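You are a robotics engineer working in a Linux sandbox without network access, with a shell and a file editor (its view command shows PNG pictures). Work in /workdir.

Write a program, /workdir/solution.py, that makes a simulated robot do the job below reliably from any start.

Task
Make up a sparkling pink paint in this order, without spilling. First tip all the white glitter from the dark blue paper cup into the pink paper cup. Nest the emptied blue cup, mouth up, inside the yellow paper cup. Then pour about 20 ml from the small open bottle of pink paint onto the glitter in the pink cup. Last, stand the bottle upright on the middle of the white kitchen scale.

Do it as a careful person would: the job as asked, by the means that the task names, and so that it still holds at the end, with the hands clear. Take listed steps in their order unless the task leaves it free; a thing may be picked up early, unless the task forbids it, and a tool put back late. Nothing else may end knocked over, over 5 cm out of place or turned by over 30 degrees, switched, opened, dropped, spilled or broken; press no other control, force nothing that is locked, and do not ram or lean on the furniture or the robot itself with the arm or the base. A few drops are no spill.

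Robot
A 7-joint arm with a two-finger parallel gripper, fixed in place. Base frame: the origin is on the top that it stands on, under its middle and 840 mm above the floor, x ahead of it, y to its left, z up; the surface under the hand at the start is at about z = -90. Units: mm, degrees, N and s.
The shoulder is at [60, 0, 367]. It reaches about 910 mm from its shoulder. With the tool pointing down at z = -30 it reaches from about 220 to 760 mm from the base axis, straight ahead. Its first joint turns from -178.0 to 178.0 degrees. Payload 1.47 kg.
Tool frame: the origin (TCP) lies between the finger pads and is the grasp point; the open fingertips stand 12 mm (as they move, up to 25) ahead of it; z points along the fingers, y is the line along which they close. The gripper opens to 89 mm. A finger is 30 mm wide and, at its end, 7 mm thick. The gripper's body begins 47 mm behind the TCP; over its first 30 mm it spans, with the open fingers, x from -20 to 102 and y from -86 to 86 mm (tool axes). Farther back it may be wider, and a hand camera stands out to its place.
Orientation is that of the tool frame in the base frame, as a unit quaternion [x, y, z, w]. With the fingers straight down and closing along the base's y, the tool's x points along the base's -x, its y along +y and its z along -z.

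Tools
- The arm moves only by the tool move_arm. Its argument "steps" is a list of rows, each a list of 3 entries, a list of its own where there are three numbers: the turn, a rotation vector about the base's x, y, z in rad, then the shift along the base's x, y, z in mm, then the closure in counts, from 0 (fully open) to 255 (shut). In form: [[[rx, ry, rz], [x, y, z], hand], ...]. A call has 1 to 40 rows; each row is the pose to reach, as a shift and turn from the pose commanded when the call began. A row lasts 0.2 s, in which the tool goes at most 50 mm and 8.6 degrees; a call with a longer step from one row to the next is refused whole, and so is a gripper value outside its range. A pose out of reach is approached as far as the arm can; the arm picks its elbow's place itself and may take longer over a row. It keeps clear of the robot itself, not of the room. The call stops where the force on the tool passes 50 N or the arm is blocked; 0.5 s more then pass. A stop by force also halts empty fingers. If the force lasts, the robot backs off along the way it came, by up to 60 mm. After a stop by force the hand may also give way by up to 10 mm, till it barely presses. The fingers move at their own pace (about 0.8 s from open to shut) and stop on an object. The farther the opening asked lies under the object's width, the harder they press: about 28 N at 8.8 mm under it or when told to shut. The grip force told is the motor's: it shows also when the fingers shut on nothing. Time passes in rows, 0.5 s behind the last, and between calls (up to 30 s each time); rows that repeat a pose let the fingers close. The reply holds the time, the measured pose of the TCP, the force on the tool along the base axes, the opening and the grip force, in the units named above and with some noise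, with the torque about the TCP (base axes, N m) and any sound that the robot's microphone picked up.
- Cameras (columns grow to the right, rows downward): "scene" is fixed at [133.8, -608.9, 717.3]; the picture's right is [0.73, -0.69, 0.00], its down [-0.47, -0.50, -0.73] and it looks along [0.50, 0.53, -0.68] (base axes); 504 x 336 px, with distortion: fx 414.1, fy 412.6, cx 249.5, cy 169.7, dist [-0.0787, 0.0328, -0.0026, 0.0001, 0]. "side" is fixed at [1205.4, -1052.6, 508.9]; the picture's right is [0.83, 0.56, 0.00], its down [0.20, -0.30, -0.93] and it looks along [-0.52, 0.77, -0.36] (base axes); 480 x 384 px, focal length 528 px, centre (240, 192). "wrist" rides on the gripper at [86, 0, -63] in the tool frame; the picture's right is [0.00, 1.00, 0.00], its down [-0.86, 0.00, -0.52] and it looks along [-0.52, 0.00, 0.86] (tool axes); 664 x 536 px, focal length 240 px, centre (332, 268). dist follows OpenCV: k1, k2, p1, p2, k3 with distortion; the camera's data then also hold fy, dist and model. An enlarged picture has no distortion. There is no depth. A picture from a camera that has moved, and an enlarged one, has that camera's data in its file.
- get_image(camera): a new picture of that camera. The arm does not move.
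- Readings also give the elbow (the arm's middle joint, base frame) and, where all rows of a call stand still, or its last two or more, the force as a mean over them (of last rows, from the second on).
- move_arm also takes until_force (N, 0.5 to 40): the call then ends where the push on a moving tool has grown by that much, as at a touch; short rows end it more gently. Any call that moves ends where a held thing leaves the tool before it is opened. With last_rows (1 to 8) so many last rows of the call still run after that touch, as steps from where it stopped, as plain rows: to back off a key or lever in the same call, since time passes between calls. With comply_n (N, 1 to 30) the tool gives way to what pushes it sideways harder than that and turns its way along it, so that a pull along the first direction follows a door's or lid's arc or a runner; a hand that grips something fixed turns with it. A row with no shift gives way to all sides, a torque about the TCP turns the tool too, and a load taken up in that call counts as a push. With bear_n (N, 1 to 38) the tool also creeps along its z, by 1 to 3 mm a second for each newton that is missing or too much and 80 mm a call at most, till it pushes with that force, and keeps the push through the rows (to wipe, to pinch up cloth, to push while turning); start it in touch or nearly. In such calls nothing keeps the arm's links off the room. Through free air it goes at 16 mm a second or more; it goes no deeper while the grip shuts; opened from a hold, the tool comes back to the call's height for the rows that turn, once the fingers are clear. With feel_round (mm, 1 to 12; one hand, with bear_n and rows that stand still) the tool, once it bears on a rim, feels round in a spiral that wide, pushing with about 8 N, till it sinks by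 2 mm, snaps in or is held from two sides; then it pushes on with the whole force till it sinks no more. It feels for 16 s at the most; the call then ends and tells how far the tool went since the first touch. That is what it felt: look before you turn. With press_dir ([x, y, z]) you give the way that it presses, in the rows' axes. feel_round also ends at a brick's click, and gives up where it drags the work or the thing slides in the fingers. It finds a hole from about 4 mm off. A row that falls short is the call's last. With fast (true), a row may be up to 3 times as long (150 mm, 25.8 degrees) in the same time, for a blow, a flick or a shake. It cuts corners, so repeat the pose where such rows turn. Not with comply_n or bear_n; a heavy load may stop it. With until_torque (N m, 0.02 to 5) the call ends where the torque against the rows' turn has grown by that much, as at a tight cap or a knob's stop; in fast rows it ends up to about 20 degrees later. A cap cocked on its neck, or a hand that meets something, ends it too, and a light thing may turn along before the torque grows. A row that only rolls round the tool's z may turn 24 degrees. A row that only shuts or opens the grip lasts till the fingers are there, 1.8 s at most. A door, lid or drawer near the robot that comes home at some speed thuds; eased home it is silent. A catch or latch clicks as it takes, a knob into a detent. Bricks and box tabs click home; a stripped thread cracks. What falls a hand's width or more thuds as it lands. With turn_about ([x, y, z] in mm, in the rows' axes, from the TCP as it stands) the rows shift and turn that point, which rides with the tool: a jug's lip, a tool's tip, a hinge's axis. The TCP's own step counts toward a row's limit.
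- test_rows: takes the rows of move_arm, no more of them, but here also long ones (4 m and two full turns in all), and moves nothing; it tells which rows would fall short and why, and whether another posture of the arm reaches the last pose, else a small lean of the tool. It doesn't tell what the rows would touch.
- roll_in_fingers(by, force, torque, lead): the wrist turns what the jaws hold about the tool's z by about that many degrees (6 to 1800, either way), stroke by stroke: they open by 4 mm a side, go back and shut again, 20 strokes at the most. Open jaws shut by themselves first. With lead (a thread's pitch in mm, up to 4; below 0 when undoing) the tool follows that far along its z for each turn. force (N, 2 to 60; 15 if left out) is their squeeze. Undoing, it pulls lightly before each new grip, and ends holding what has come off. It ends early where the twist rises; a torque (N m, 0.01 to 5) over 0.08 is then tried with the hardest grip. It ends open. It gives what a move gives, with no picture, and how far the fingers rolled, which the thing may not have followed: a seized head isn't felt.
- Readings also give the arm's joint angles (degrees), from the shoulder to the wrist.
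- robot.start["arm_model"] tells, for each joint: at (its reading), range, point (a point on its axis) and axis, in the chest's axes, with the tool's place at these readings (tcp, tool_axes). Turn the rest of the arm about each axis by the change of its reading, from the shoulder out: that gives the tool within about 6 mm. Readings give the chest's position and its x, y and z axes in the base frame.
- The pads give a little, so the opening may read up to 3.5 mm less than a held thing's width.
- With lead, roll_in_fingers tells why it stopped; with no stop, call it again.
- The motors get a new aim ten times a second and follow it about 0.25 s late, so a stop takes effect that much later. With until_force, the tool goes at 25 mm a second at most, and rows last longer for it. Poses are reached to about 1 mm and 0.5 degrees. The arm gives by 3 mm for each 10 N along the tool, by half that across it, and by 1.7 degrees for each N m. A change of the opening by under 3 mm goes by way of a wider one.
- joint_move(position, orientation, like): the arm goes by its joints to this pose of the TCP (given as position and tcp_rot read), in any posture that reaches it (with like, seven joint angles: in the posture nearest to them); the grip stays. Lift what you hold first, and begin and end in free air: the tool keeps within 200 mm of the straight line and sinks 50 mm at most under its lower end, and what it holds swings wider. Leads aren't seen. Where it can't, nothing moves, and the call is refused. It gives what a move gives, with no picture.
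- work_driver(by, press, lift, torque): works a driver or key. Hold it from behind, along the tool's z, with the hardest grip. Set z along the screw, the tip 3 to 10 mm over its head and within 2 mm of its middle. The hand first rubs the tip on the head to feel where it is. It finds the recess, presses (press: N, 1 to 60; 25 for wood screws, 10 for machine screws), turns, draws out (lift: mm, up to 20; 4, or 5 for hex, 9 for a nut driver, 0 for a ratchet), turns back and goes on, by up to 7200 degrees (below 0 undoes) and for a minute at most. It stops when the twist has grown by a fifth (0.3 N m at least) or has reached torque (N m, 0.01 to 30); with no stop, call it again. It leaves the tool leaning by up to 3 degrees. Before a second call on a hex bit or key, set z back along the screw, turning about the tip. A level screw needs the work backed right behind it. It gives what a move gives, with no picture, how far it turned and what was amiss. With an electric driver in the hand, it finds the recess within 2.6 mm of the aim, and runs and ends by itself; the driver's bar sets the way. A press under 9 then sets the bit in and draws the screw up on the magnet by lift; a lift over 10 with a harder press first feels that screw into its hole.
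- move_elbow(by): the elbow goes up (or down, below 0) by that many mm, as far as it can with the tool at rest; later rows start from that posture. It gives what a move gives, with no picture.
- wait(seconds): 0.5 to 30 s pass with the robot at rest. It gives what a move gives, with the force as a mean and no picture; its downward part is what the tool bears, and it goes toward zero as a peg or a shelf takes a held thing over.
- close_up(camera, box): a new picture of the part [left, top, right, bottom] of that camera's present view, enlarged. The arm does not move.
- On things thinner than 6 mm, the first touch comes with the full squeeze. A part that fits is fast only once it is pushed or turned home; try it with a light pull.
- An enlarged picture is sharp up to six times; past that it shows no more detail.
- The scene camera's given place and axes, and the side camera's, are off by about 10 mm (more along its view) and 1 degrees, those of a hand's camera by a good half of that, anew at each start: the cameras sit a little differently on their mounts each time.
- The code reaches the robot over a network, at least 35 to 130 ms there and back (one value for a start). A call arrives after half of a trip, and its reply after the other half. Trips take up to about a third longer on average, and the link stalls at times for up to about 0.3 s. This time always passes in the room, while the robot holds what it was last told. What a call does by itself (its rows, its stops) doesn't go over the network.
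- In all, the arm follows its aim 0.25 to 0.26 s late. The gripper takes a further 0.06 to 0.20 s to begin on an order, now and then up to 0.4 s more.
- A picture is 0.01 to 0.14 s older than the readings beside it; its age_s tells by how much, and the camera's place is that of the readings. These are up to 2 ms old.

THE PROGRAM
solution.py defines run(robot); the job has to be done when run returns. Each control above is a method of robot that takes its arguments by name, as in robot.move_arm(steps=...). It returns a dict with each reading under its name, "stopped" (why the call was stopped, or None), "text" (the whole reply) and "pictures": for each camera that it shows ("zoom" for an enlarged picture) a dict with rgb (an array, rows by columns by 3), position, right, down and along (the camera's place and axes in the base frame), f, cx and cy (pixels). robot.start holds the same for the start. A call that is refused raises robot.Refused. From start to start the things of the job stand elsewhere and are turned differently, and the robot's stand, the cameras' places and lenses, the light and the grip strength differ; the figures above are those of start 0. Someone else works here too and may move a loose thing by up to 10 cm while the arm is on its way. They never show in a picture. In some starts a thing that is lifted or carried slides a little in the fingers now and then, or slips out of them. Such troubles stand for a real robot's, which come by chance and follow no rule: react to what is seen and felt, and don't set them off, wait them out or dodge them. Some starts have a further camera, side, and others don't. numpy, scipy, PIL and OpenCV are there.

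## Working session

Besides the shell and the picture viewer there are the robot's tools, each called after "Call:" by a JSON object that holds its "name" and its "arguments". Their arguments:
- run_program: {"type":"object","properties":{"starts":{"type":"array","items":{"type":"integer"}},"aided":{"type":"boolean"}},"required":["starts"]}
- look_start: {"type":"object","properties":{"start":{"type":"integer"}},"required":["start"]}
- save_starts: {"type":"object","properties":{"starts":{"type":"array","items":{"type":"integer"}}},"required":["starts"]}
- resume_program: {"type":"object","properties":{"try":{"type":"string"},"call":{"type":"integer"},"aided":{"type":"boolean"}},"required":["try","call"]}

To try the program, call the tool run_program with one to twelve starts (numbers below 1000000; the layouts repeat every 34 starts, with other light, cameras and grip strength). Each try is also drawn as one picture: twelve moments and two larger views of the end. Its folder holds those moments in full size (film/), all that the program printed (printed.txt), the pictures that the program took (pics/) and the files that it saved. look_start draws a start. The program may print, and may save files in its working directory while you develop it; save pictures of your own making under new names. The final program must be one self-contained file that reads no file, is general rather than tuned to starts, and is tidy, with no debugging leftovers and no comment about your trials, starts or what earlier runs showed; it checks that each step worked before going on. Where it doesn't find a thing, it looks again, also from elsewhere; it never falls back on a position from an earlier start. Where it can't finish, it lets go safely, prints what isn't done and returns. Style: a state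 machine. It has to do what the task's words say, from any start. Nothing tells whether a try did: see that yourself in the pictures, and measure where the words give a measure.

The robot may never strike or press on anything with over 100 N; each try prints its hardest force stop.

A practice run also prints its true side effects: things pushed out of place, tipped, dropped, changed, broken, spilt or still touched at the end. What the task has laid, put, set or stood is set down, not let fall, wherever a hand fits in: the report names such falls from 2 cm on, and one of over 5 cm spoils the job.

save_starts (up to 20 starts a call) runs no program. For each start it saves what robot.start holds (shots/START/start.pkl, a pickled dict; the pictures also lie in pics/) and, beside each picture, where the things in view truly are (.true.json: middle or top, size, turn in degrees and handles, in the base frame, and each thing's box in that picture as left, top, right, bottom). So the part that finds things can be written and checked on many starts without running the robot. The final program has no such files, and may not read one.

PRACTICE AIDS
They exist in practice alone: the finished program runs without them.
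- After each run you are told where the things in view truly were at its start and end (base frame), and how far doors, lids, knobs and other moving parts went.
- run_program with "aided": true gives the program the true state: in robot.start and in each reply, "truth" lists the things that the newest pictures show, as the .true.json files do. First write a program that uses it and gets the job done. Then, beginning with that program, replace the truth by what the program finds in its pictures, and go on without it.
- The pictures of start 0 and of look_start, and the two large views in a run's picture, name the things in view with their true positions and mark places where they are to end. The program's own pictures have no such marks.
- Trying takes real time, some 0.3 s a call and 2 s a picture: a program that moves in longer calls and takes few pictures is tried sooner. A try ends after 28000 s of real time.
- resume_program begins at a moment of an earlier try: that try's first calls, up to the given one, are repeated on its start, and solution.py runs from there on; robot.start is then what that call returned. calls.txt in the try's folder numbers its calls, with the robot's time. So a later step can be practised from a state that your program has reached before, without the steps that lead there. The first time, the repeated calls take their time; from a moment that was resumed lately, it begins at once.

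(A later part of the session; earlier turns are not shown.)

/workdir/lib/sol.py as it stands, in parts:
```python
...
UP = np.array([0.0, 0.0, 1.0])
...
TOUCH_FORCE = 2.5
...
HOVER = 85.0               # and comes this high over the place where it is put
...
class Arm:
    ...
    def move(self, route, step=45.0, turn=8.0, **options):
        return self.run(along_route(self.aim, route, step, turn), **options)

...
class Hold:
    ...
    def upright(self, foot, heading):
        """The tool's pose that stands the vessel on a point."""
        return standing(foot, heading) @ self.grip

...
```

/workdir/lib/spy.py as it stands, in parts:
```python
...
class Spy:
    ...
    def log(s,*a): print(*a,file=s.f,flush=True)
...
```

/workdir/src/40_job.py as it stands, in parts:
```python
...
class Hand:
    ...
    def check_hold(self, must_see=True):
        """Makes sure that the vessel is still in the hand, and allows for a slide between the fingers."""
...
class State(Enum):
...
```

```bash
cd /workdir; cat src/40_job.py
```

```text
# ----------------------------------------------------------------------------- what the hand does

class Hand:
    """Looks, takes, tilts and puts. Each of these checks its own result and raises Trouble if that is amiss."""

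    def __init__(self, robot):
        self.arm, self.room = Arm(robot), Room(robot)
        self.planner = Planner(self.arm, self.room)
        self.hold = None       # what is in the fingers
        self.home = None       # where that stood
        self.way = None        # how it is being tilted

    def choose(self, options, purpose, spared=()):
        """The best of the options that stays clear of the room and that the robot can follow."""
        costs = self.planner.costs(options, self.arm.width, self.hold.load if self.hold else (), spared)
        for index in np.argsort(costs)[:20]:
            if np.isfinite(costs[index]) and self.arm.can_follow(options[index][1]):
                return options[index][1:]
        raise Trouble(f"there is no clear way to {purpose}")

    def rise(self):
        top = overhead(self.arm.aim, self.room.table_z + 180.0)
        if top[2, 3] > self.arm.aim[2, 3] + 5.0:
            self.arm.move([top], step=25.0)

    def reset_posture(self):
        """Untwists the arm, high over the middle of the things."""
        heading = bearing(self.room.middle)
        tool = pose(at_height(SHOULDER + 560.0 * level(heading), 170.0), tool_axes(heading, 45.0))
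        self.arm.move([pose(tool[:3, 3], self.arm.aim[:3, :3])])
        self.arm.straighten(tool)

    def look(self, thing, distance, turn=0.0, pitch=None):
        """A view of a thing's top; what is held stays about upright unless a pitch is given."""
        pitch = pitch or (self.hold.pitch if self.hold else 55.0)
        distance += 1.5 * (thing.radius - CUP_RADIUS)
        route, = self.choose(look_options(thing.top, distance, turn, pitch, 100.0 if self.hold else 55.0), "look")
        self.arm.move(route)
        return self.room.view()

    def locate(self, name, swing=0.0, pitch=None):
        """Finds a thing from close by. If it is not seen, looks again from farther off and from the sides."""
        for distance, turn in VIEWPOINTS:
            shift = self.room.update(self.look(self.room.things[name], distance, swing + turn, pitch))[name]
            if shift is not None and shift < 40.0 and distance < NEAR:
                return self.room.things[name]
        raise NotFound(f"{NAMES[name]} is not seen standing anywhere")

    def stays(self, name, slack):
        """Whether a thing is seen now, and no farther than `slack` from its last place."""
        shift = self.room.shift(self.room.view(), name)
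        return shift is not None and shift < slack

    def check_unmoved(self, name, glance=None, must_see=False):
        """Makes sure that no camera sees a thing away from where it was. `glance` is the fixed camera's old sight."""
        shift = self.room.shift(self.room.views["wrist"], name)
        if shift is None and glance:
            now = self.room.glance(name)
            shift = now and float(np.linalg.norm(now.foot - glance.foot))
        if shift is None and must_see:
            raise Trouble(f"{NAMES[name]} is out of sight")
        if shift is not None and shift > 10.0:
            raise Trouble(f"{NAMES[name]} has moved by {shift:.0f} mm")

    def check_hold(self, must_see=True):
        """Makes sure that the vessel is still in the hand, and allows for a slide between the fingers."""
        hold, frame = self.hold, self.hold.frame(self.arm.pose)
        slide = find_slide(self.room.view(), frame, hold.vessel)
        if slide is None and self.arm.squeeze < HOLD_FORCE:
            self.let_go(at_height(frame[:3, 3], self.room.table_z))
            raise Trouble(f"{NAMES[hold.vessel.name]} is not in the hand")
        if slide is None and must_see:
            raise Trouble(f"it is not clear how {NAMES[hold.vessel.name]} sits in the hand")
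        if slide is not None and np.any(np.abs(slide) > SLIDE_NOISE * (2.0 if self.way else 1.0)):
            self.hold = replace(hold, grip=np.linalg.inv(slid(frame, hold.vessel, slide)) @ self.arm.pose)

    def best_pitch(self, vessel, goal):
        """The fingers' pitch that suits the grasp, the pour and the putting down on `goal` alike."""
        things, costs = self.room.things, {}
        for pitch in PITCHES:
            hold, name = Hold.planned(vessel, pitch), vessel.name
            place = things[goal].foot + (hold.nesting_rise if vessel is CUP else SCALE_HEIGHT) * UP
            stations = ((grasp_options(vessel, things[name].foot, pitch), vessel.open_width, (), [name]),
                        (pour_options(hold, things["pink"].top), hold.width, hold.load, [name]),
                        (put_options(hold, place), hold.width, hold.load, [name, goal]))
            costs[pitch] = ((pitch - 42.0) / 15.0) ** 2 + sum(
                min(self.planner.costs(*station).min(), limit) for station, limit in zip(stations, (np.inf, 60.0, 60.0)))
        return min(costs, key=costs.get)

    def surround(self, vessel, goal):
        """Brings the open fingers round a standing vessel, and tells their heading."""
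        name, arm = vessel.name, self.arm
        for _ in range(4):
            options = grasp_options(vessel, self.locate(name).foot, self.best_pitch(vessel, goal))
            (near, *_), hold, heading = self.choose(options, f"take {NAMES[name]}", [name])
            arm.move([near], step=30.0)
            if self.stays(name, 10.0):
                arm.move([hold.upright(self.room.things[name].foot, heading)], step=15.0)
                if self.stays(name, 6.0):
                    return heading
                arm.move([near], step=20.0)
        raise Trouble(f"{NAMES[name]} does not stay between the fingers")

    def take(self, vessel, goal):
        """Grips a vessel that is to end on `goal`, and lifts it."""
        arm = self.arm
        self.reset_posture()
        arm.set_fingers(vessel.opening)
        heading = self.surround(vessel, goal)
        self.home = self.room.things[vessel.name]
        aside = (self.home.foot - arm.pose[:3, 3]) @ arm.pose[:3, 1]
        arm.move([shifted(arm.aim, aside * arm.pose[:3, 1])])
        arm.grip(vessel.closure)
        self.hold = Hold(vessel, np.linalg.inv(standing(self.home.foot, heading)) @ arm.pose)
        del self.room.things[vessel.name]
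        arm.move([shifted(arm.aim, LIFT * UP)], step=8.0)
        self.check_hold()

    def tilt(self, to, step=5.0):
        """Tilts the held vessel along the chosen way."""
        now = angle_between(self.hold.frame(self.arm.aim)[:3, 2], UP)
        self.arm.move(self.hold.tipped(*self.way, np.linspace(now, to, int(abs(to - now) / step) + 2)))

    def begin_pour(self, must_see):
        """Tilts the held vessel over the pink cup, short of pouring, and makes sure of both once more."""
        pink, glance = self.locate("pink"), self.room.glance("pink")
        route, way = self.choose(pour_options(self.hold, pink.top), "pour")
        self.arm.move(route[:1], step=35.0)
        self.way = way
        self.tilt(READY_TILT)
        self.check_hold(must_see=False)
        self.check_unmoved("pink", glance, must_see)
        self.room.things["pink"] = pink
        self.choose([(0.0, self.hold.tipped(*way, np.linspace(READY_TILT, self.hold.vessel.last_tilt, 8)))], "pour")
        self.tilt(READY_TILT)

    def end_pour(self):
        if self.way:
            self.tilt(0.0)
            self.way = None

    def hover(self, foot, support):
        """Carries the held vessel over a point, and tells the heading from which it is to be put there."""
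        (above, _), heading = self.choose(put_options(self.hold, foot), "put it down", [support])
        self.arm.move([above], step=35.0)
        self.check_hold(must_see=False)
        return heading

    def lower(self, foot, heading, gap, overshoot):
        """Lowers the held vessel, by touch from `gap` over a point to `overshoot` under it; tells its height then."""
        self.arm.move([self.hold.upright(foot + rise * UP, heading) for rise in (HOVER, gap)], step=20.0)
        self.arm.move([self.hold.upright(foot - overshoot * UP, heading)], step=3.0, until_force=TOUCH_FORCE)
        return self.hold.frame(self.arm.pose)[2, 3] - foot[2]

    def let_go(self, foot):
        """Opens the fingers; the vessel is then taken to stand at `foot`."""
        vessel, self.hold, self.way = self.hold.vessel, None, None
        self.room.things[vessel.name] = vessel.at(foot)
        self.arm.set_fingers(vessel.opening)

    def set_down(self, foot):
        """Stands whatever is held on a free spot."""
        if self.hold:
            self.room.update(self.look(self.hold.vessel.at(foot), NEAR))
            if self.lower(foot, self.hover(foot, "scale"), gap=15.0, overshoot=6.0) > 12.0:
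                raise Trouble("something is in the way")
            self.let_go(foot)
            self.rise()


# ----------------------------------------------------------------------------- the job

class State(Enum):
    SURVEY = auto()
    TAKE_CUP = auto()
    TIP_GLITTER = auto()
    CHECK_GLITTER = auto()
    NEST_CUP = auto()
    CHECK_NEST = auto()
    TAKE_BOTTLE = auto()
    CHECK_PAINT = auto()
    POUR_PAINT = auto()
    STAND_BOTTLE = auto()
    CHECK_BOTTLE = auto()
    RECOVER = auto()
    GIVE_UP = auto()
    DONE = auto()


GOALS = {State.TIP_GLITTER: "tip the glitter into the pink cup",
         State.NEST_CUP: "nest the blue cup in the yellow cup",
         State.POUR_PAINT: "pour about 20 ml of paint onto the glitter",
         State.STAND_BOTTLE: "stand the bottle on the middle of the scale"}
RESUME = {State.TIP_GLITTER: State.TAKE_CUP, State.CHECK_GLITTER: State.TAKE_CUP, State.NEST_CUP: State.TAKE_CUP,
          State.CHECK_PAINT: State.TAKE_BOTTLE, State.POUR_PAINT: State.TAKE_BOTTLE,
          State.STAND_BOTTLE: State.TAKE_BOTTLE}       # after trouble; any other state is simply run again


class Job:
    """The state machine. Each state is the method of its name, which returns the next state."""

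    def __init__(self, robot):
        self.hand = Hand(robot)
        self.arm, self.room = self.hand.arm, self.hand.room
        self.mishaps = (Trouble, robot.Refused, ValueError)
        self.visits, self.troubles, self.interrupted = Counter(), Counter(), None
        self.reached = set()
        self.tippings, self.pours, self.paint = 0, 0, 0.0

    def run(self):
        state = State.SURVEY
        while state is not State.DONE:
            self.visits[state] += 1
            if self.visits[state] > MAX_VISITS:
                state = State.GIVE_UP
            try:
                state = getattr(self, state.name.lower())()
            except self.mishaps as mishap:
                print(f"{state.name}: {mishap}")
                self.troubles[state] += 1
                self.interrupted = self.interrupted if state is State.RECOVER else state
                state = State.RECOVER
        undone = [text for goal, text in GOALS.items() if goal not in self.reached]
        print("Not done: " + "; ".join(undone) + "." if undone else "The job is done.")

    def survey(self):
        """Finds the things and the table from above, and calibrates the hand camera on the cups."""
        arm, room = self.arm, self.room
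        views = [room.view()]
        room.discover(views[0])
        hints = [arm.pose[:3, 3], room.views["scene"].cast(room.views["scene"].centre, TABLE_Z)]
        for count, (swing, turn, pitch, reach, z) in enumerate(OVERVIEWS):
            feet = [thing.foot for thing in room.things.values()]
            heading = bearing(np.mean(feet if len(feet) > 1 else feet + hints, 0)) + swing
            tool = pose(at_height(SHOULDER + reach * level(heading), z), tool_axes(heading + turn, pitch))
            if count == 0:
                arm.move([pose(tool[:3, 3], yawed(heading - bearing(arm.aim[:3, 3])) @ arm.aim[:3, :3])])
            arm.straighten(tool)
            views.append(room.view())
            room.discover(views[-1])
            if count >= 2 and len(room.things) == len(NAMES):
                break
        else:
            raise NotFound("not found: " + ", ".join(text for name, text in NAMES.items() if name not in room.things))
        room.measure_table(views)
        near = [self.hand.look(room.things[name], 170.0, *way) for name, *way in CALIBRATION_VIEWS]
        room.calibrate(views + near)
        for view in views + near:
            room.update(view)
        room.measure_table(views)
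        return State.TAKE_CUP

    def take_cup(self):
        if not self.hand.hold:
            self.hand.take(CUP, "yellow")
        if State.TIP_GLITTER in self.reached:
            return State.NEST_CUP
        return State.CHECK_GLITTER if self.tippings else State.TIP_GLITTER

    def tip_glitter(self):
        self.hand.begin_pour(must_see=not self.troubles[State.TIP_GLITTER])
        self.hand.tilt(95.0)
        self.hand.tilt(CUP.last_tilt, step=2.5)
        self.tippings += 1
        self.arm.wait(2.0 * self.tippings)
        self.hand.end_pour()
        return State.CHECK_GLITTER

    def check_glitter(self):
        """The blue cup's floor has to be bare, and the pink cup's grainy. What two tippings leave is not loose."""
        self.hand.check_hold()
        blue = self.hand.hold.frame(self.arm.pose)
        if grainy_share(self.room.enlarged(blue[:3, 3], 35.0), blue) > GLITTER_TRACE and self.tippings < 2:
            return State.TIP_GLITTER
        for swing in (0.0, 45.0, -45.0):
            pink = self.hand.locate("pink", swing, pitch=68.0)
            if grainy_share(self.room.enlarged(pink.foot, 45.0), pose(pink.foot)) > GLITTER_TRACE:
                self.reached.add(State.TIP_GLITTER)
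                return State.NEST_CUP
        print("No glitter is seen in the pink cup.")
        return State.GIVE_UP

    def nest_cup(self):
        yellow, glance = self.hand.locate("yellow"), self.room.glance("yellow")
        foot = yellow.foot + self.hand.hold.nesting_rise * UP
        heading = self.hand.hover(foot, "yellow")
        self.hand.check_unmoved("yellow", glance)
        if self.hand.lower(foot, heading, gap=48.0, overshoot=0.0) > 10.0:
            raise Trouble("the blue cup catches on the yellow one")
        self.hand.check_hold(must_see=False)
        self.hand.check_unmoved("yellow", glance)
        self.hand.let_go(yellow.foot + NESTED_RISE * UP)
        return State.CHECK_NEST

    def check_nest(self):
        """The blue cup's rim has to stand as high as only the yellow cup under it can hold it."""
        self.hand.rise()
        try:
            self.hand.locate("blue")
        except NotFound:
            self.room.things["blue"] = CUP.at(at_height(self.room.things["blue"].foot, self.room.table_z))
            print("The blue cup is not seen in the yellow one.")
            return State.TAKE_CUP
        del self.room.things["yellow"]
        self.reached.add(State.NEST_CUP)
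        return State.TAKE_BOTTLE

    def take_bottle(self):
        if not self.hand.hold:
            self.hand.take(BOTTLE, "scale")
        if State.POUR_PAINT in self.reached:
            return State.STAND_BOTTLE
        return State.CHECK_PAINT if self.pours else State.POUR_PAINT

    def pour_paint(self):
        """Swings the bottle down and up again, for as long as the missing paint takes to run out."""
        rows = min(DOSES, key=lambda rows: abs(self.paint + DOSES[rows] - PAINT_WANTED))
        tilts = [min(READY_TILT + PAINT_TILT_STEP * min(row, rows - row), PAINT_TILT) for row in range(1, rows + 1)]
        self.hand.begin_pour(must_see=not self.troubles[State.POUR_PAINT])
        self.pours += 1
        self.arm.run(self.hand.hold.tipped(*self.hand.way, tilts))
        self.arm.wait(3.0)
        self.hand.end_pour()
        return State.CHECK_PAINT

    def check_paint(self):
        """Measures the paint by its level; a level that seems low is also looked at from the sides."""
        volumes = []
        for swing in (0.0, 35.0, -35.0):
            pink = self.hand.locate("pink", swing)
            view = self.room.enlarged(pink.top - 20.0 * UP, 50.0)
            rim = fit_rim(view, pink.foot, pink.foot[2] + RIM_HEIGHT)
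            volume = rim and paint_volume(view, at_height(rim.centre, pink.foot[2]))
            volumes += [] if volume is None else [volume]
            if volumes and volumes[-1] >= PAINT_RANGE[0]:
                break
        if not volumes:
            raise Trouble("the level in the pink cup is not seen")
        self.paint = max(volumes)
        print(f"The pink cup holds {self.paint:.1f} ml of paint.")
        if self.paint < PAINT_RANGE[0] and self.pours < MAX_POURS:
            return State.POUR_PAINT
        if PAINT_RANGE[0] <= self.paint <= PAINT_RANGE[1]:
            self.reached.add(State.POUR_PAINT)
        return State.STAND_BOTTLE

    def stand_bottle(self):
        pan = self.hand.locate("scale").top
        heading = self.hand.hover(pan, "scale")
        self.hand.check_unmoved("scale")
        if abs(self.hand.lower(pan, heading, gap=15.0, overshoot=12.0)) > 8.0:
            raise Trouble("the bottle does not meet the scale at its height")
        self.hand.let_go(pan)
        return State.CHECK_BOTTLE

    def check_bottle(self):
        self.hand.rise()
        miss = np.linalg.norm(self.hand.locate("bottle").foot - self.hand.locate("scale").top)
        print(f"The bottle stands {miss:.0f} mm from the middle of the pan.")
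        if miss > 15.0:
            return State.TAKE_BOTTLE
        self.reached.add(State.STAND_BOTTLE)
        return State.DONE

    def recover(self):
        """Rights what is held and lifts the hand clear. Where trouble recurs, the vessel is gripped anew."""
        hand = self.hand
        hand.end_pour()
        if hand.hold:
            hand.check_hold(must_see=False)
        hand.rise()
        if hand.hold and self.troubles[self.interrupted] == 3:
            hand.set_down(hand.home.foot)
        if self.room.things and not hand.hold:
            hand.reset_posture()
        return RESUME.get(self.interrupted, self.interrupted)

    def give_up(self):
        """Stands what is held where it was, or else on the scale, and leaves the hand clear."""
        hand = self.hand
        for spot in (hand.home.foot, self.room.things["scale"].top) if hand.hold else ():
            with suppress(*self.mishaps):
                hand.end_pour()
                hand.rise()
                hand.set_down(spot)
        with suppress(*self.mishaps):
            hand.rise()
        if hand.hold:
            print(f"There is no safe place to let go of {NAMES[hand.hold.vessel.name]}.")
        return State.DONE


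def run(robot):
    Job(robot).run()
```

```bash
cd /workdir; cat tools/dev_solution.py tools/build.sh lib/spy.py tools/summ.py; ls runs/024_start0; cat runs/024_start0/calls.txt | head -130
```

```text
import sys; sys.path.insert(0,'/workdir/lib')
import spy
def run(robot): spy.run(robot)
cd /workdir; cat src/[0-9]*.py > lib/sol.py
"""Dev wrapper: logs calls, truth and pictures of a run of lib/sol.py."""
import sys, pickle, traceback, time, inspect, numpy as np
from PIL import Image
import sol as S
np.set_printoptions(precision=1,suppress=True,linewidth=220)
def ctx():
    f=sys._getframe(); out=[]
    while f:
        if f.f_code.co_filename.endswith('sol.py') and f.f_code.co_name not in('run','move','view','<dictcomp>','<genexpr>'): out.append(f.f_code.co_name)
        f=f.f_back
    return '/'.join(out[::-1])
class Spy:
    def __init__(s,robot):
        s.r=robot; s.start=robot.start; s.Refused=robot.Refused; s.f=open('log.txt','w'); s.n=0; s.pics=[]; s.last=robot.start; s.truth=robot.start.get('truth'); s.job=None; s.seen={}; s.hook=None
    def log(s,*a): print(*a,file=s.f,flush=True)
    def __getattr__(s,name):
        fn=getattr(s.r,name)
        def call(**kw):
            s.n+=1; r=fn(**kw); c=ctx()
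            if r.get('truth'): s.truth=r['truth']
            if name=='test_rows' and 'every row is in reach' not in r['text']: s.log(f"{s.n:3d} {c:28s} TEST",r['text'][:300])
            if 'position' in r:
                s.last=r
                extra={k:v for k,v in r.items() if k not in('stopped','t','position','tcp_rot','wrist_force','moment','grip_width','grasp_force','joint angles','elbow','chest position','chest axes','truth','text','pictures','mean force') and not k.startswith('joints allow')}
                s.log(f"{s.n:3d} {c:28s} {name[:4]}{len(kw.get('steps',[])) or ''} t={r['t']} p={r['position']} F={r['wrist_force']} w={r['grip_width']} g={r['grasp_force']} q={np.round(r['joint angles']).astype(int).tolist()}",r['stopped'] or '',extra or '')
                s.changes()
            for cam,p in (r.get('pictures') or {}).items():
                j=s.job; h=j.hand.hold
                Image.fromarray(p['rgb']).save(f"p{s.n:03d}.png",compress_level=1); s.log(f"{s.n:3d} {c:28s} PIC {cam} {kw.get('camera')}")
                s.pics.append(dict(n=s.n,ctx=c,cam=cam,camera=kw.get('camera'),pic={k:v for k,v in p.items() if k!='rgb'},last={k:v for k,v in s.last.items() if k not in('pictures','text')},truth=s.truth,mount=j.room.mount.copy(),tz=j.room.table_z,grip=h and (h.vessel.name,h.grip.copy()),things={k:(t.foot.copy()) for k,t in j.room.things.items()}))
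            return r
        return call
    def changes(s):
        T=s.truth or []; out=[]
        for kind in('paper cup','paint bottle','kitchen scale'):
            now=[(*t['centre'],t.get('tilt',0)) for t in T if t['name']==kind]
            if now!=s.seen.get(kind): out+=[f"{kind.split()[1]}{[int(x) for x in v]}" for v in now if v not in s.seen.get(kind,[])]
            s.seen[kind]=now
        if out: s.log('        truth:',*out)
    def hold_error(s):
        h=s.job.hand.hold
        if not h or not s.truth: return ''
        fr=h.frame(s.job.arm.pose); mid=S.placed(fr,[[0,0,h.vessel.height/2]])[0]
        T=[t for t in s.truth if t['name']==('paper cup' if h.vessel.name=='blue' else 'paint bottle')]
        if not T: return ''
        t=min(T,key=lambda t:np.linalg.norm(t['centre']-mid))
        return f"HOLDERR {(t['centre']-mid)@fr[:3,:3]} tilt {t.get('tilt',0)} vs {S.angle_between(fr[:3,2],S.UP):.0f}"
def wrap(spy,cls,name,show):
    fn=getattr(cls,name)
    def w(*a,**k):
        r=fn(*a,**k)
        try: m=show(a[0],a[1:],r)
        except Exception as e: m=f'show failed {e!r}'
        if m is not None: spy.log(f'      [{name}]',m)
        return r
    setattr(cls,name,w)
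def run(robot,Job=None,setup=None):
    spy=Spy(robot); t0=time.time()
    import builtins
    def pr(*a): spy.log('PRINT',*a); builtins.print(*a)
    S.print=pr
    wrap(spy,S.Room,'update',lambda self,a,r:' '.join(f'{n}{self.things[n].foot[:2]}' for n in sorted(r) if r[n] is not None))
    wrap(spy,S.Room,'shift',lambda self,a,r:None if ctx().endswith('update') else f'{a[1]} {r and round(r,1)} {self.things[a[1]].foot}')
    wrap(spy,S.Room,'glance',lambda self,a,r:f'{a[0]} {r and r.foot[:2]} vs {self.things[a[0]].foot[:2]}')
    wrap(spy,S.Room,'discover',lambda self,a,r:' '.join(f'{n}{t.foot[:2]}' for n,t in self.things.items()))
    wrap(spy,S.Room,'measure_table',lambda self,a,r:self.table and np.array(S.astuple(self.table)))
    wrap(spy,S.Room,'calibrate',lambda self,a,r:f'{self.mount[:3]} {np.degrees(self.mount[3:])} tz {self.table_z:.1f}')
    wrap(spy,S.Planner,'costs',lambda self,a,r:None if 'best_pitch' in ctx() else f'best {r.min():.1f} of {np.isfinite(r).sum()}/{len(r)} '+' '.join(str(np.round(x[1:] if isinstance(x,tuple) else x,0)) if not isinstance(x,S.Hold) else f'short {-x.grip[0,3]:.0f}' for x in a[0][r.argmin()][2:]))
    wrap(spy,S.Hand,'best_pitch',lambda self,a,r:r)
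    wrap(spy,S.Hand,'lower',lambda self,a,r:round(r,1))
    wrap(spy,S.Hand,'check_hold',lambda self,a,r:spy.hold_error() or None)
    wrap(spy,S,'refine_slide',lambda self,a,r:f'{r[0][:5]} e{r[0][5]:.2f} shares {(r[1]*100).astype(int)}')
    wrap(spy,S,'find_slide',lambda self,a,r:f'{r}')
    wrap(spy,S,'grainy_share',lambda self,a,r:round(r,3))
    wrap(spy,S,'paint_volume',lambda self,a,r:f'{r}')
    spy.job=job=(Job or S.Job)(spy); spy.changes()
    if setup: setup(job,spy)
    try: job.run()
    except Exception as e:
        spy.log(traceback.format_exc()); print('EXC',repr(e)[:200])
    spy.log('END real %.0f s'%(time.time()-t0))
    pickle.dump(spy.pics,open('meta.pkl','wb'))
def load(run):
    P=pickle.load(open(f'/workdir/runs/{run}/meta.pkl','rb'))
    return P
def view(run,p):
    pic=dict(p['pic'],rgb=np.array(Image.open(f"/workdir/runs/{run}/p{p['n']:03d}.png")))
    return S.View(pic,p['mount'] if p['camera']=='wrist' else np.zeros(6))
import sys,re,glob
for d in sorted(glob.glob(f'/workdir/runs/{sys.argv[1]}_start*'),key=lambda d:int(d.split('start')[1])):
    L=open(d+'/log.txt').read().split('\n'); out=[]; n=0; ctx=''
    for l in L:
        m=re.match(r'\s*(\d+) (\S+)',l)
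        if m: n,ctx=m.group(1),m.group(2)
        if 'HOLDERR' in l:
            v=[float(x) for x in re.findall(r'-?\d+\.?\d*',l)]
            if max(map(abs,v[:3]))>3 or abs(v[3]-v[4])>2.5: out.append(f"H{n}:{v[:3]}{v[3]:.0f}/{v[4]:.0f}")
        if '[find_slide] None' in l: out.append(f'noslide{n}')
        if '[glance]' in l and 'None' in l: out.append(f'noglance{n}{l.split()[1][0]}')
        if '[shift]' in l:
            s=l.split()[2]
            if s=='None' or float(s)>3.5: out.append(f'shift{n}:{l.split()[1]}={s}')
        if '[grainy' in l: out.append('g'+l.split()[1])
        if '[paint_vol' in l: out.append('ml'+l.split()[1][:4])
        if '[lower]' in l: out.append('low'+l.split()[1])
        if '[costs]' in l and (l.split()[2]=='inf' or float(l.split()[2])>2.5): out.append(f'cost{n}:{l.split()[2]}')
        if '[best_pitch]' in l: out.append('P'+l.split()[1][:2])
        if 'heard' in l: out.append(f'HEARD{n}'+l.split("'heard':")[1][:12])
        if ' TEST ' in l: out.append(f'TEST{n}')
        elif 'out of reach' in l: out.append(f'REACH{n}')
        if 'left the tool' in l and 'grip' not in l and 'PRINT' not in l: out.append(f'LEFT{n}')
        if l.startswith('PRINT') and not re.search('holds|stands|is done',l): out.append(f'<{n} {l[6:70]}>')
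        if 'Traceback' in l: out.append('TRACEBACK')
        if l.startswith('END'): out.append(l[9:])
    print(d.split('/')[-1],*out)
calls.txt
film
film.png
log.txt
meta.pkl
p001.png
p004.png
p006.png
p008.png
p010.png
p012.png
p014.png
p019.png
p021.png
p023.png
p029.png
p031.png
p032.png
p035.png
p042.png
p043.png
p045.png
p046.png
p048.png
p049.png
p051.png
p052.png
p055.png
p056.png
p060.png
p065.png
p067.png
p069.png
p075.png
p077.png
p078.png
p081.png
p087.png
p088.png
p090.png
p092.png
p098.png
p100.png
pics
printed.txt
solution.py
1 0.1 s get_image
2 2.5 s move_arm
3 6.6 s joint_move
4 6.6 s get_image
5 9.4 s joint_move
6 9.5 s get_image
7 13.0 s joint_move
8 13.0 s get_image
9 16.9 s move_arm
10 16.9 s get_image
11 19.1 s move_arm
12 19.1 s get_image
13 21.1 s move_arm
14 21.1 s get_image
15 28.2 s move_arm
16 29.8 s joint_move
17 30.6 s move_arm
18 32.7 s move_arm
19 32.8 s get_image
20 37.3 s move_arm
21 37.4 s get_image
22 39.3 s move_arm
23 39.3 s get_image
24 41.0 s move_arm
25 42.4 s move_arm
26 43.5 s wait
27 44.5 s wait
28 48.1 s move_arm
29 48.2 s get_image
30 51.0 s move_arm
31 51.1 s get_image
32 51.5 s close_up
33 53.3 s move_arm
34 56.6 s move_arm
35 56.7 s get_image
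36 58.1 s move_arm
37 60.8 s move_arm
38 64.6 s move_arm
39 67.2 s wait
40 75.8 s move_arm
41 77.0 s move_arm
42 77.0 s get_image
43 77.4 s close_up
44 79.1 s move_arm
45 79.2 s get_image
46 79.5 s close_up
47 81.7 s move_arm
48 81.8 s get_image
49 82.3 s close_up
50 83.9 s move_arm
51 84.0 s get_image
52 84.5 s close_up
53 85.7 s move_arm
54 89.5 s move_arm
55 89.6 s get_image
56 89.9 s close_up
57 91.3 s move_arm
58 92.7 s move_arm
59 94.1 s move_arm
60 94.2 s get_image
61 96.3 s move_arm
62 98.4 s joint_move
63 99.5 s move_arm
64 101.1 s move_arm
65 101.2 s get_image
66 105.0 s move_arm
67 105.0 s get_image
68 106.8 s move_arm
69 106.8 s get_image
70 107.8 s move_arm
71 109.2 s move_arm
72 110.2 s wait
73 111.3 s wait
74 114.9 s move_arm
75 115.0 s get_image
76 117.0 s move_arm
77 117.0 s get_image
78 117.3 s close_up
79 119.1 s move_arm
80 124.7 s move_arm
81 124.8 s get_image
82 126.1 s move_arm
83 129.5 s move_arm
84 133.1 s wait
85 138.7 s move_arm
86 140.1 s move_arm
87 140.2 s get_image
88 140.4 s close_up
89 142.3 s move_arm
90 142.4 s get_image
91 144.4 s move_arm
92 144.5 s get_image
93 146.4 s move_arm
94 148.4 s move_arm
95 149.6 s move_arm
96 151.2 s move_arm
97 152.6 s move_arm
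98 152.7 s get_image
99 154.4 s move_arm
100 154.5 s get_image
```

```bash
cd /workdir; grep -rn "in reach" --include=*.txt --include=*.py . | cut -c1-400 | head -20
```

```text
./src/20_arm.py:43:        return "every row is in reach" in self.robot.test_rows(steps=rows)["text"]
./lib/sol.py:750:        return "every row is in reach" in self.robot.test_rows(steps=rows)["text"]
./lib/spy.py:21:            if name=='test_rows' and 'every row is in reach' not in r['text']: s.log(f"{s.n:3d} {c:28s} TEST",r['text'][:300])
./runs/016_start6/printed.txt:5:dict_keys(['stopped', 'text', 'every row is in reach', 'truth', 'pictures'])
```

```bash
cd /workdir; cat runs/016_start6/printed.txt | cut -c1-600 | head -12; ls runs/024_start0/film; tail -22 runs/024_start0/log.txt | cut -c1-200; cat tools/sheet.py
```

```text
131.6 [625.6, -10.8, -26.4] 89.0 [[746.0, -171.0, -54.0], [689.0, 42.0, -54.0], [620.0, 110.0, -54.0]]
133.2 [625.3, -10.7, -26.0] [[746.0, -171.0, -54.0], [689.0, 42.0, -54.0], [620.0, 110.0, -54.0]]
134.7 [625.3, -10.7, -26.0] [[746.0, -171.0, -54.0], [689.0, 42.0, -54.0], [620.0, 110.0, -54.0]]
136.3 [625.3, -10.7, -26.0] [[746.0, -171.0, -54.0], [689.0, 42.0, -54.0], [620.0, 110.0, -54.0]]
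dict_keys(['stopped', 'text', 'every row is in reach', 'truth', 'pictures'])
dict_keys(['stopped', 'text', 'taken', 'truth', 'pictures'])
00_0s.png
01_13s.png
02_28s.png
03_42s.png
04_53s.png
05_67s.png
06_82s.png
07_96s.png
08_111s.png
09_125s.png
10_140s.png
11_155s.png
      [refine_slide] [ 1.3  1.  -0.1  0.7] e0.00 shares [73 69 48]
      [find_slide] [ 1.3  1.  -0.1  0.7]
      [check_hold] HOLDERR [ 0.2  0.3 -0.5] tilt 0 vs 0
      [shift] scale None [456.7 -63.  -89.4]
 93 stand_bottle/lower           move5 t=146.4 p=[458.2, -62.3, -7.7] F=[0.2, -0.5, -0.6] w=33.4 g=28.0 q=[-46, 60, 4, 122, -94, -39, -2]  
        truth: bottle[458, -62, -14, 0]
 94 stand_bottle/lower           move9 t=148.4 p=[457.6, -63.1, -21.9] F=[-0.1, -0.1, 0.3] w=33.4 g=28.0 q=[-46, 62, 4, 121, -92, -38, -4] stopped in row 7: the force on the tool changed by as much as
        truth: bottle[458, -63, -28, 0]
      [lower] 0.0
 95 stand_bottle/let_go/set_fingers move1 t=149.6 p=[457.6, -63.1, -22.0] F=[0.1, 0.3, 0.5] w=61.2 g=0.0 q=[-46, 62, 4, 121, -92, -38, -4]  
 96 check_bottle/rise            move5 t=151.2 p=[456.3, -61.4, 90.4] F=[0.9, 0.7, -0.2] w=61.2 g=0.0 q=[-42, 42, 1, 129, -103, -43, 13]  
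      [costs] best 0.6 of 50/99 
 97 check_bottle/locate/look     move4 t=152.6 p=[365.0, -98.0, 80.8] F=[0.6, -1.2, 0.3] w=61.2 g=0.0 q=[-49, 30, -4, 164, -57, -43, -20]  
 98 check_bottle/locate/look     PIC wrist wrist
      [update] bottle[458.6 -61.9] pink[ 606.2 -217.9] scale[457.5 -63.8]
      [costs] best 0.6 of 35/99 
 99 check_bottle/locate/look     move3 t=154.4 p=[311.7, -119.7, 147.9] F=[-0.5, -0.6, -0.5] w=61.2 g=0.0 q=[-60, 12, -12, 165, -96, -38, 5]  
100 check_bottle/locate/look     PIC wrist wrist
      [update] blue[600.2  83.5] bottle[458.5 -61.2] pink[ 606.  -216.9] scale[457.1 -63.2]
PRINT The bottle stands 2 mm from the middle of the pan.
PRINT The job is done.
END real 496 s
import sys,glob
from PIL import Image, ImageDraw
out,cols,w=sys.argv[1],int(sys.argv[2]),int(sys.argv[3]); fs=sys.argv[4:]
ims=[Image.open(f).convert('RGB') for f in fs]
h=int(max(i.height*w/i.width for i in ims))
M=Image.new('RGB',(w*cols,h*((len(ims)+cols-1)//cols)))
for k,(f,im) in enumerate(zip(fs,ims)):
    im=im.resize((w,int(im.height*w/im.width)),Image.LANCZOS); ImageDraw.Draw(im).text((3,3),f.split('/')[-1][:-4],fill=(255,255,0)); M.paste(im,((k%cols)*w,(k//cols)*h))
M.save(out)
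```

```bash
cd /workdir; cat > solution.py <<'EOF'
def run(robot):
    for steps in ([[[0,0,0],[0,0,-50],0]], [[[0,0,0],[0,0,-50],0],[[0,0,0],[700,0,-50],0]], [[[0,0,0],[-400,100,-200],0]], [[[0,0,2.5],[0,0,0],0],[[0,0,-1.5],[0,0,0],0]]):
        r = robot.test_rows(steps=steps)
        print({k: v for k, v in r.items() if k not in ('truth', 'pictures')})
EOF
```

```text
(no output)
```

Call:
{"name": "run_program", "arguments": {"starts": [0], "aided": true}}

```text
start 0: the program ran to its end; ended at 0 s after 4 calls; force stops 0; side effects: none; picture: runs/025_start0/film.png
truly, at the start (base frame, mm): paper cup middle [785.0, -399.0, -54.0], turned -55.0 degrees; paper cup middle [606.0, -218.0, -54.0], turned 152.0 degrees; paper cup middle [623.0, 97.0, -54.0], turned 125.0 degrees; paint bottle middle [746.0, -278.0, -46.0], turned 176.0 degrees; kitchen scale pan top [458.0, -64.0, -72.0], turned 0.0 degrees; sponge middle [230.0, -90.0, 16.0]; kitchen scale middle [458.0, -82.0, -81.0], turned 0.0 degrees; kitchen scale tare button middle [513.0, -168.0, -71.0], slid to -0.0 (shut 0.0, open 2.0)
truly, at the end (base frame, mm): paper cup middle [785.0, -399.0, -54.0], turned -55.0 degrees; paper cup middle [606.0, -218.0, -54.0], turned 152.0 degrees; paper cup middle [623.0, 97.0, -54.0], turned 125.0 degrees; paint bottle middle [746.0, -278.0, -46.0], turned 176.0 degrees; kitchen scale pan top [458.0, -64.0, -72.0], turned 0.0 degrees; sponge middle [230.0, -90.0, 16.0]; kitchen scale middle [458.0, -82.0, -81.0], turned 0.0 degrees; kitchen scale tare button middle [513.0, -168.0, -71.0], slid to -0.0 (shut 0.0, open 2.0)
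truly, parts that move: kitchen scale tare button slides from 0 (shut) to 2 (open) mm: -0 at the start, -0 to -0 on the way, -0 at the end
{'stopped': None, 'text': 'every row is in reach', 'every row is in reach': ''}
{'stopped': None, 'text': 'would fall short: row 2 (row 2: the arm is stretched; short by 398.0 mm and 0.0 degrees; no clear posture reaches the last pose from here)', 'would fall short': 'row 2 (row 2: the arm is stretched; short by 398.0 mm and 0.0 degrees; no clear posture reaches the last pose from here)'}
{'stopped': None, 'text': "would fall short: row 1 (row 1: the arm would meet the robot's body; short by 216.0 mm and 0.0 degrees; no clear posture reaches the last pose from here)", 'would fall short': "row 1 (row 1: the arm would meet the robot's body; short by 216.0 mm and 0.0 degrees; no clear posture reaches the last pose from here)"}
{'stopped': None, 'text': 'would fall short: row 2 (row 2: joint 2, 7 at its end (1 is at the shoulder); short by 1.0 mm and 13.0 degrees; another posture of the arm reaches the last pose)', 'would fall short': 'row 2 (row 2: joint 2, 7 at its end (1 is at the shoulder); short by 1.0 mm and 13.0 degrees; another posture of the arm reaches the last pose)'}
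```

```bash
cd /workdir; python3 - <<'EOF'
import re
p='src/40_job.py'; s=open(p).read()
old='''        self.arm.move([self.hold.upright(foot + rise * UP, heading) for rise in (HOVER, gap)], step=20.0)
        self.arm.move([self.hold.upright(foot - overshoot * UP, heading)], step=3.0, until_force=TOUCH_FORCE)
'''
new='''        self.arm.move([self.hold.upright(foot + rise * UP, heading) for rise in (HOVER, gap)], step=20.0)
        self.check_hold(must_see=False)
        self.arm.move([self.hold.upright(foot + gap * UP, heading)], step=10.0, turn=4.0)
        self.arm.move([self.hold.upright(foot - overshoot * UP, heading)], step=3.0, until_force=TOUCH_FORCE)
'''
assert old in s; open(p,'w').write(s.replace(old,new))
EOF
sh tools/build.sh
cat > tools/dose_solution.py <<'EOF'
import sys, os; sys.path.insert(0,'/workdir/lib')
import spy, sol
PLAN={1:(13,10),2:(13,11),3:(13,12),4:(12,12),7:(12,13),9:(12,11),14:(11,13),15:(13,13),16:(10,14),17:(13,10,10),18:(13,11),19:(13,12)}
def setup(job,s):
    plan=list(PLAN[int(os.getcwd().split('start')[-1])]); table=dict(sol.DOSES)
    pour,check=job.pour_paint,job.check_paint
    def pour_paint():
        sol.DOSES={plan[job.pours]:0} if job.pours<len(plan) else table
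        s.log('PRINT dose',sol.DOSES if job.pours<len(plan) else 'table')
        return pour()
    def check_paint():
        r=check()
        return sol.State.POUR_PAINT if job.pours<len(plan) else r
    job.pour_paint,job.check_paint=pour_paint,check_paint
def run(robot): spy.run(robot,setup=setup)
EOF
cp tools/dose_solution.py solution.py
```

```text
(no output)
```

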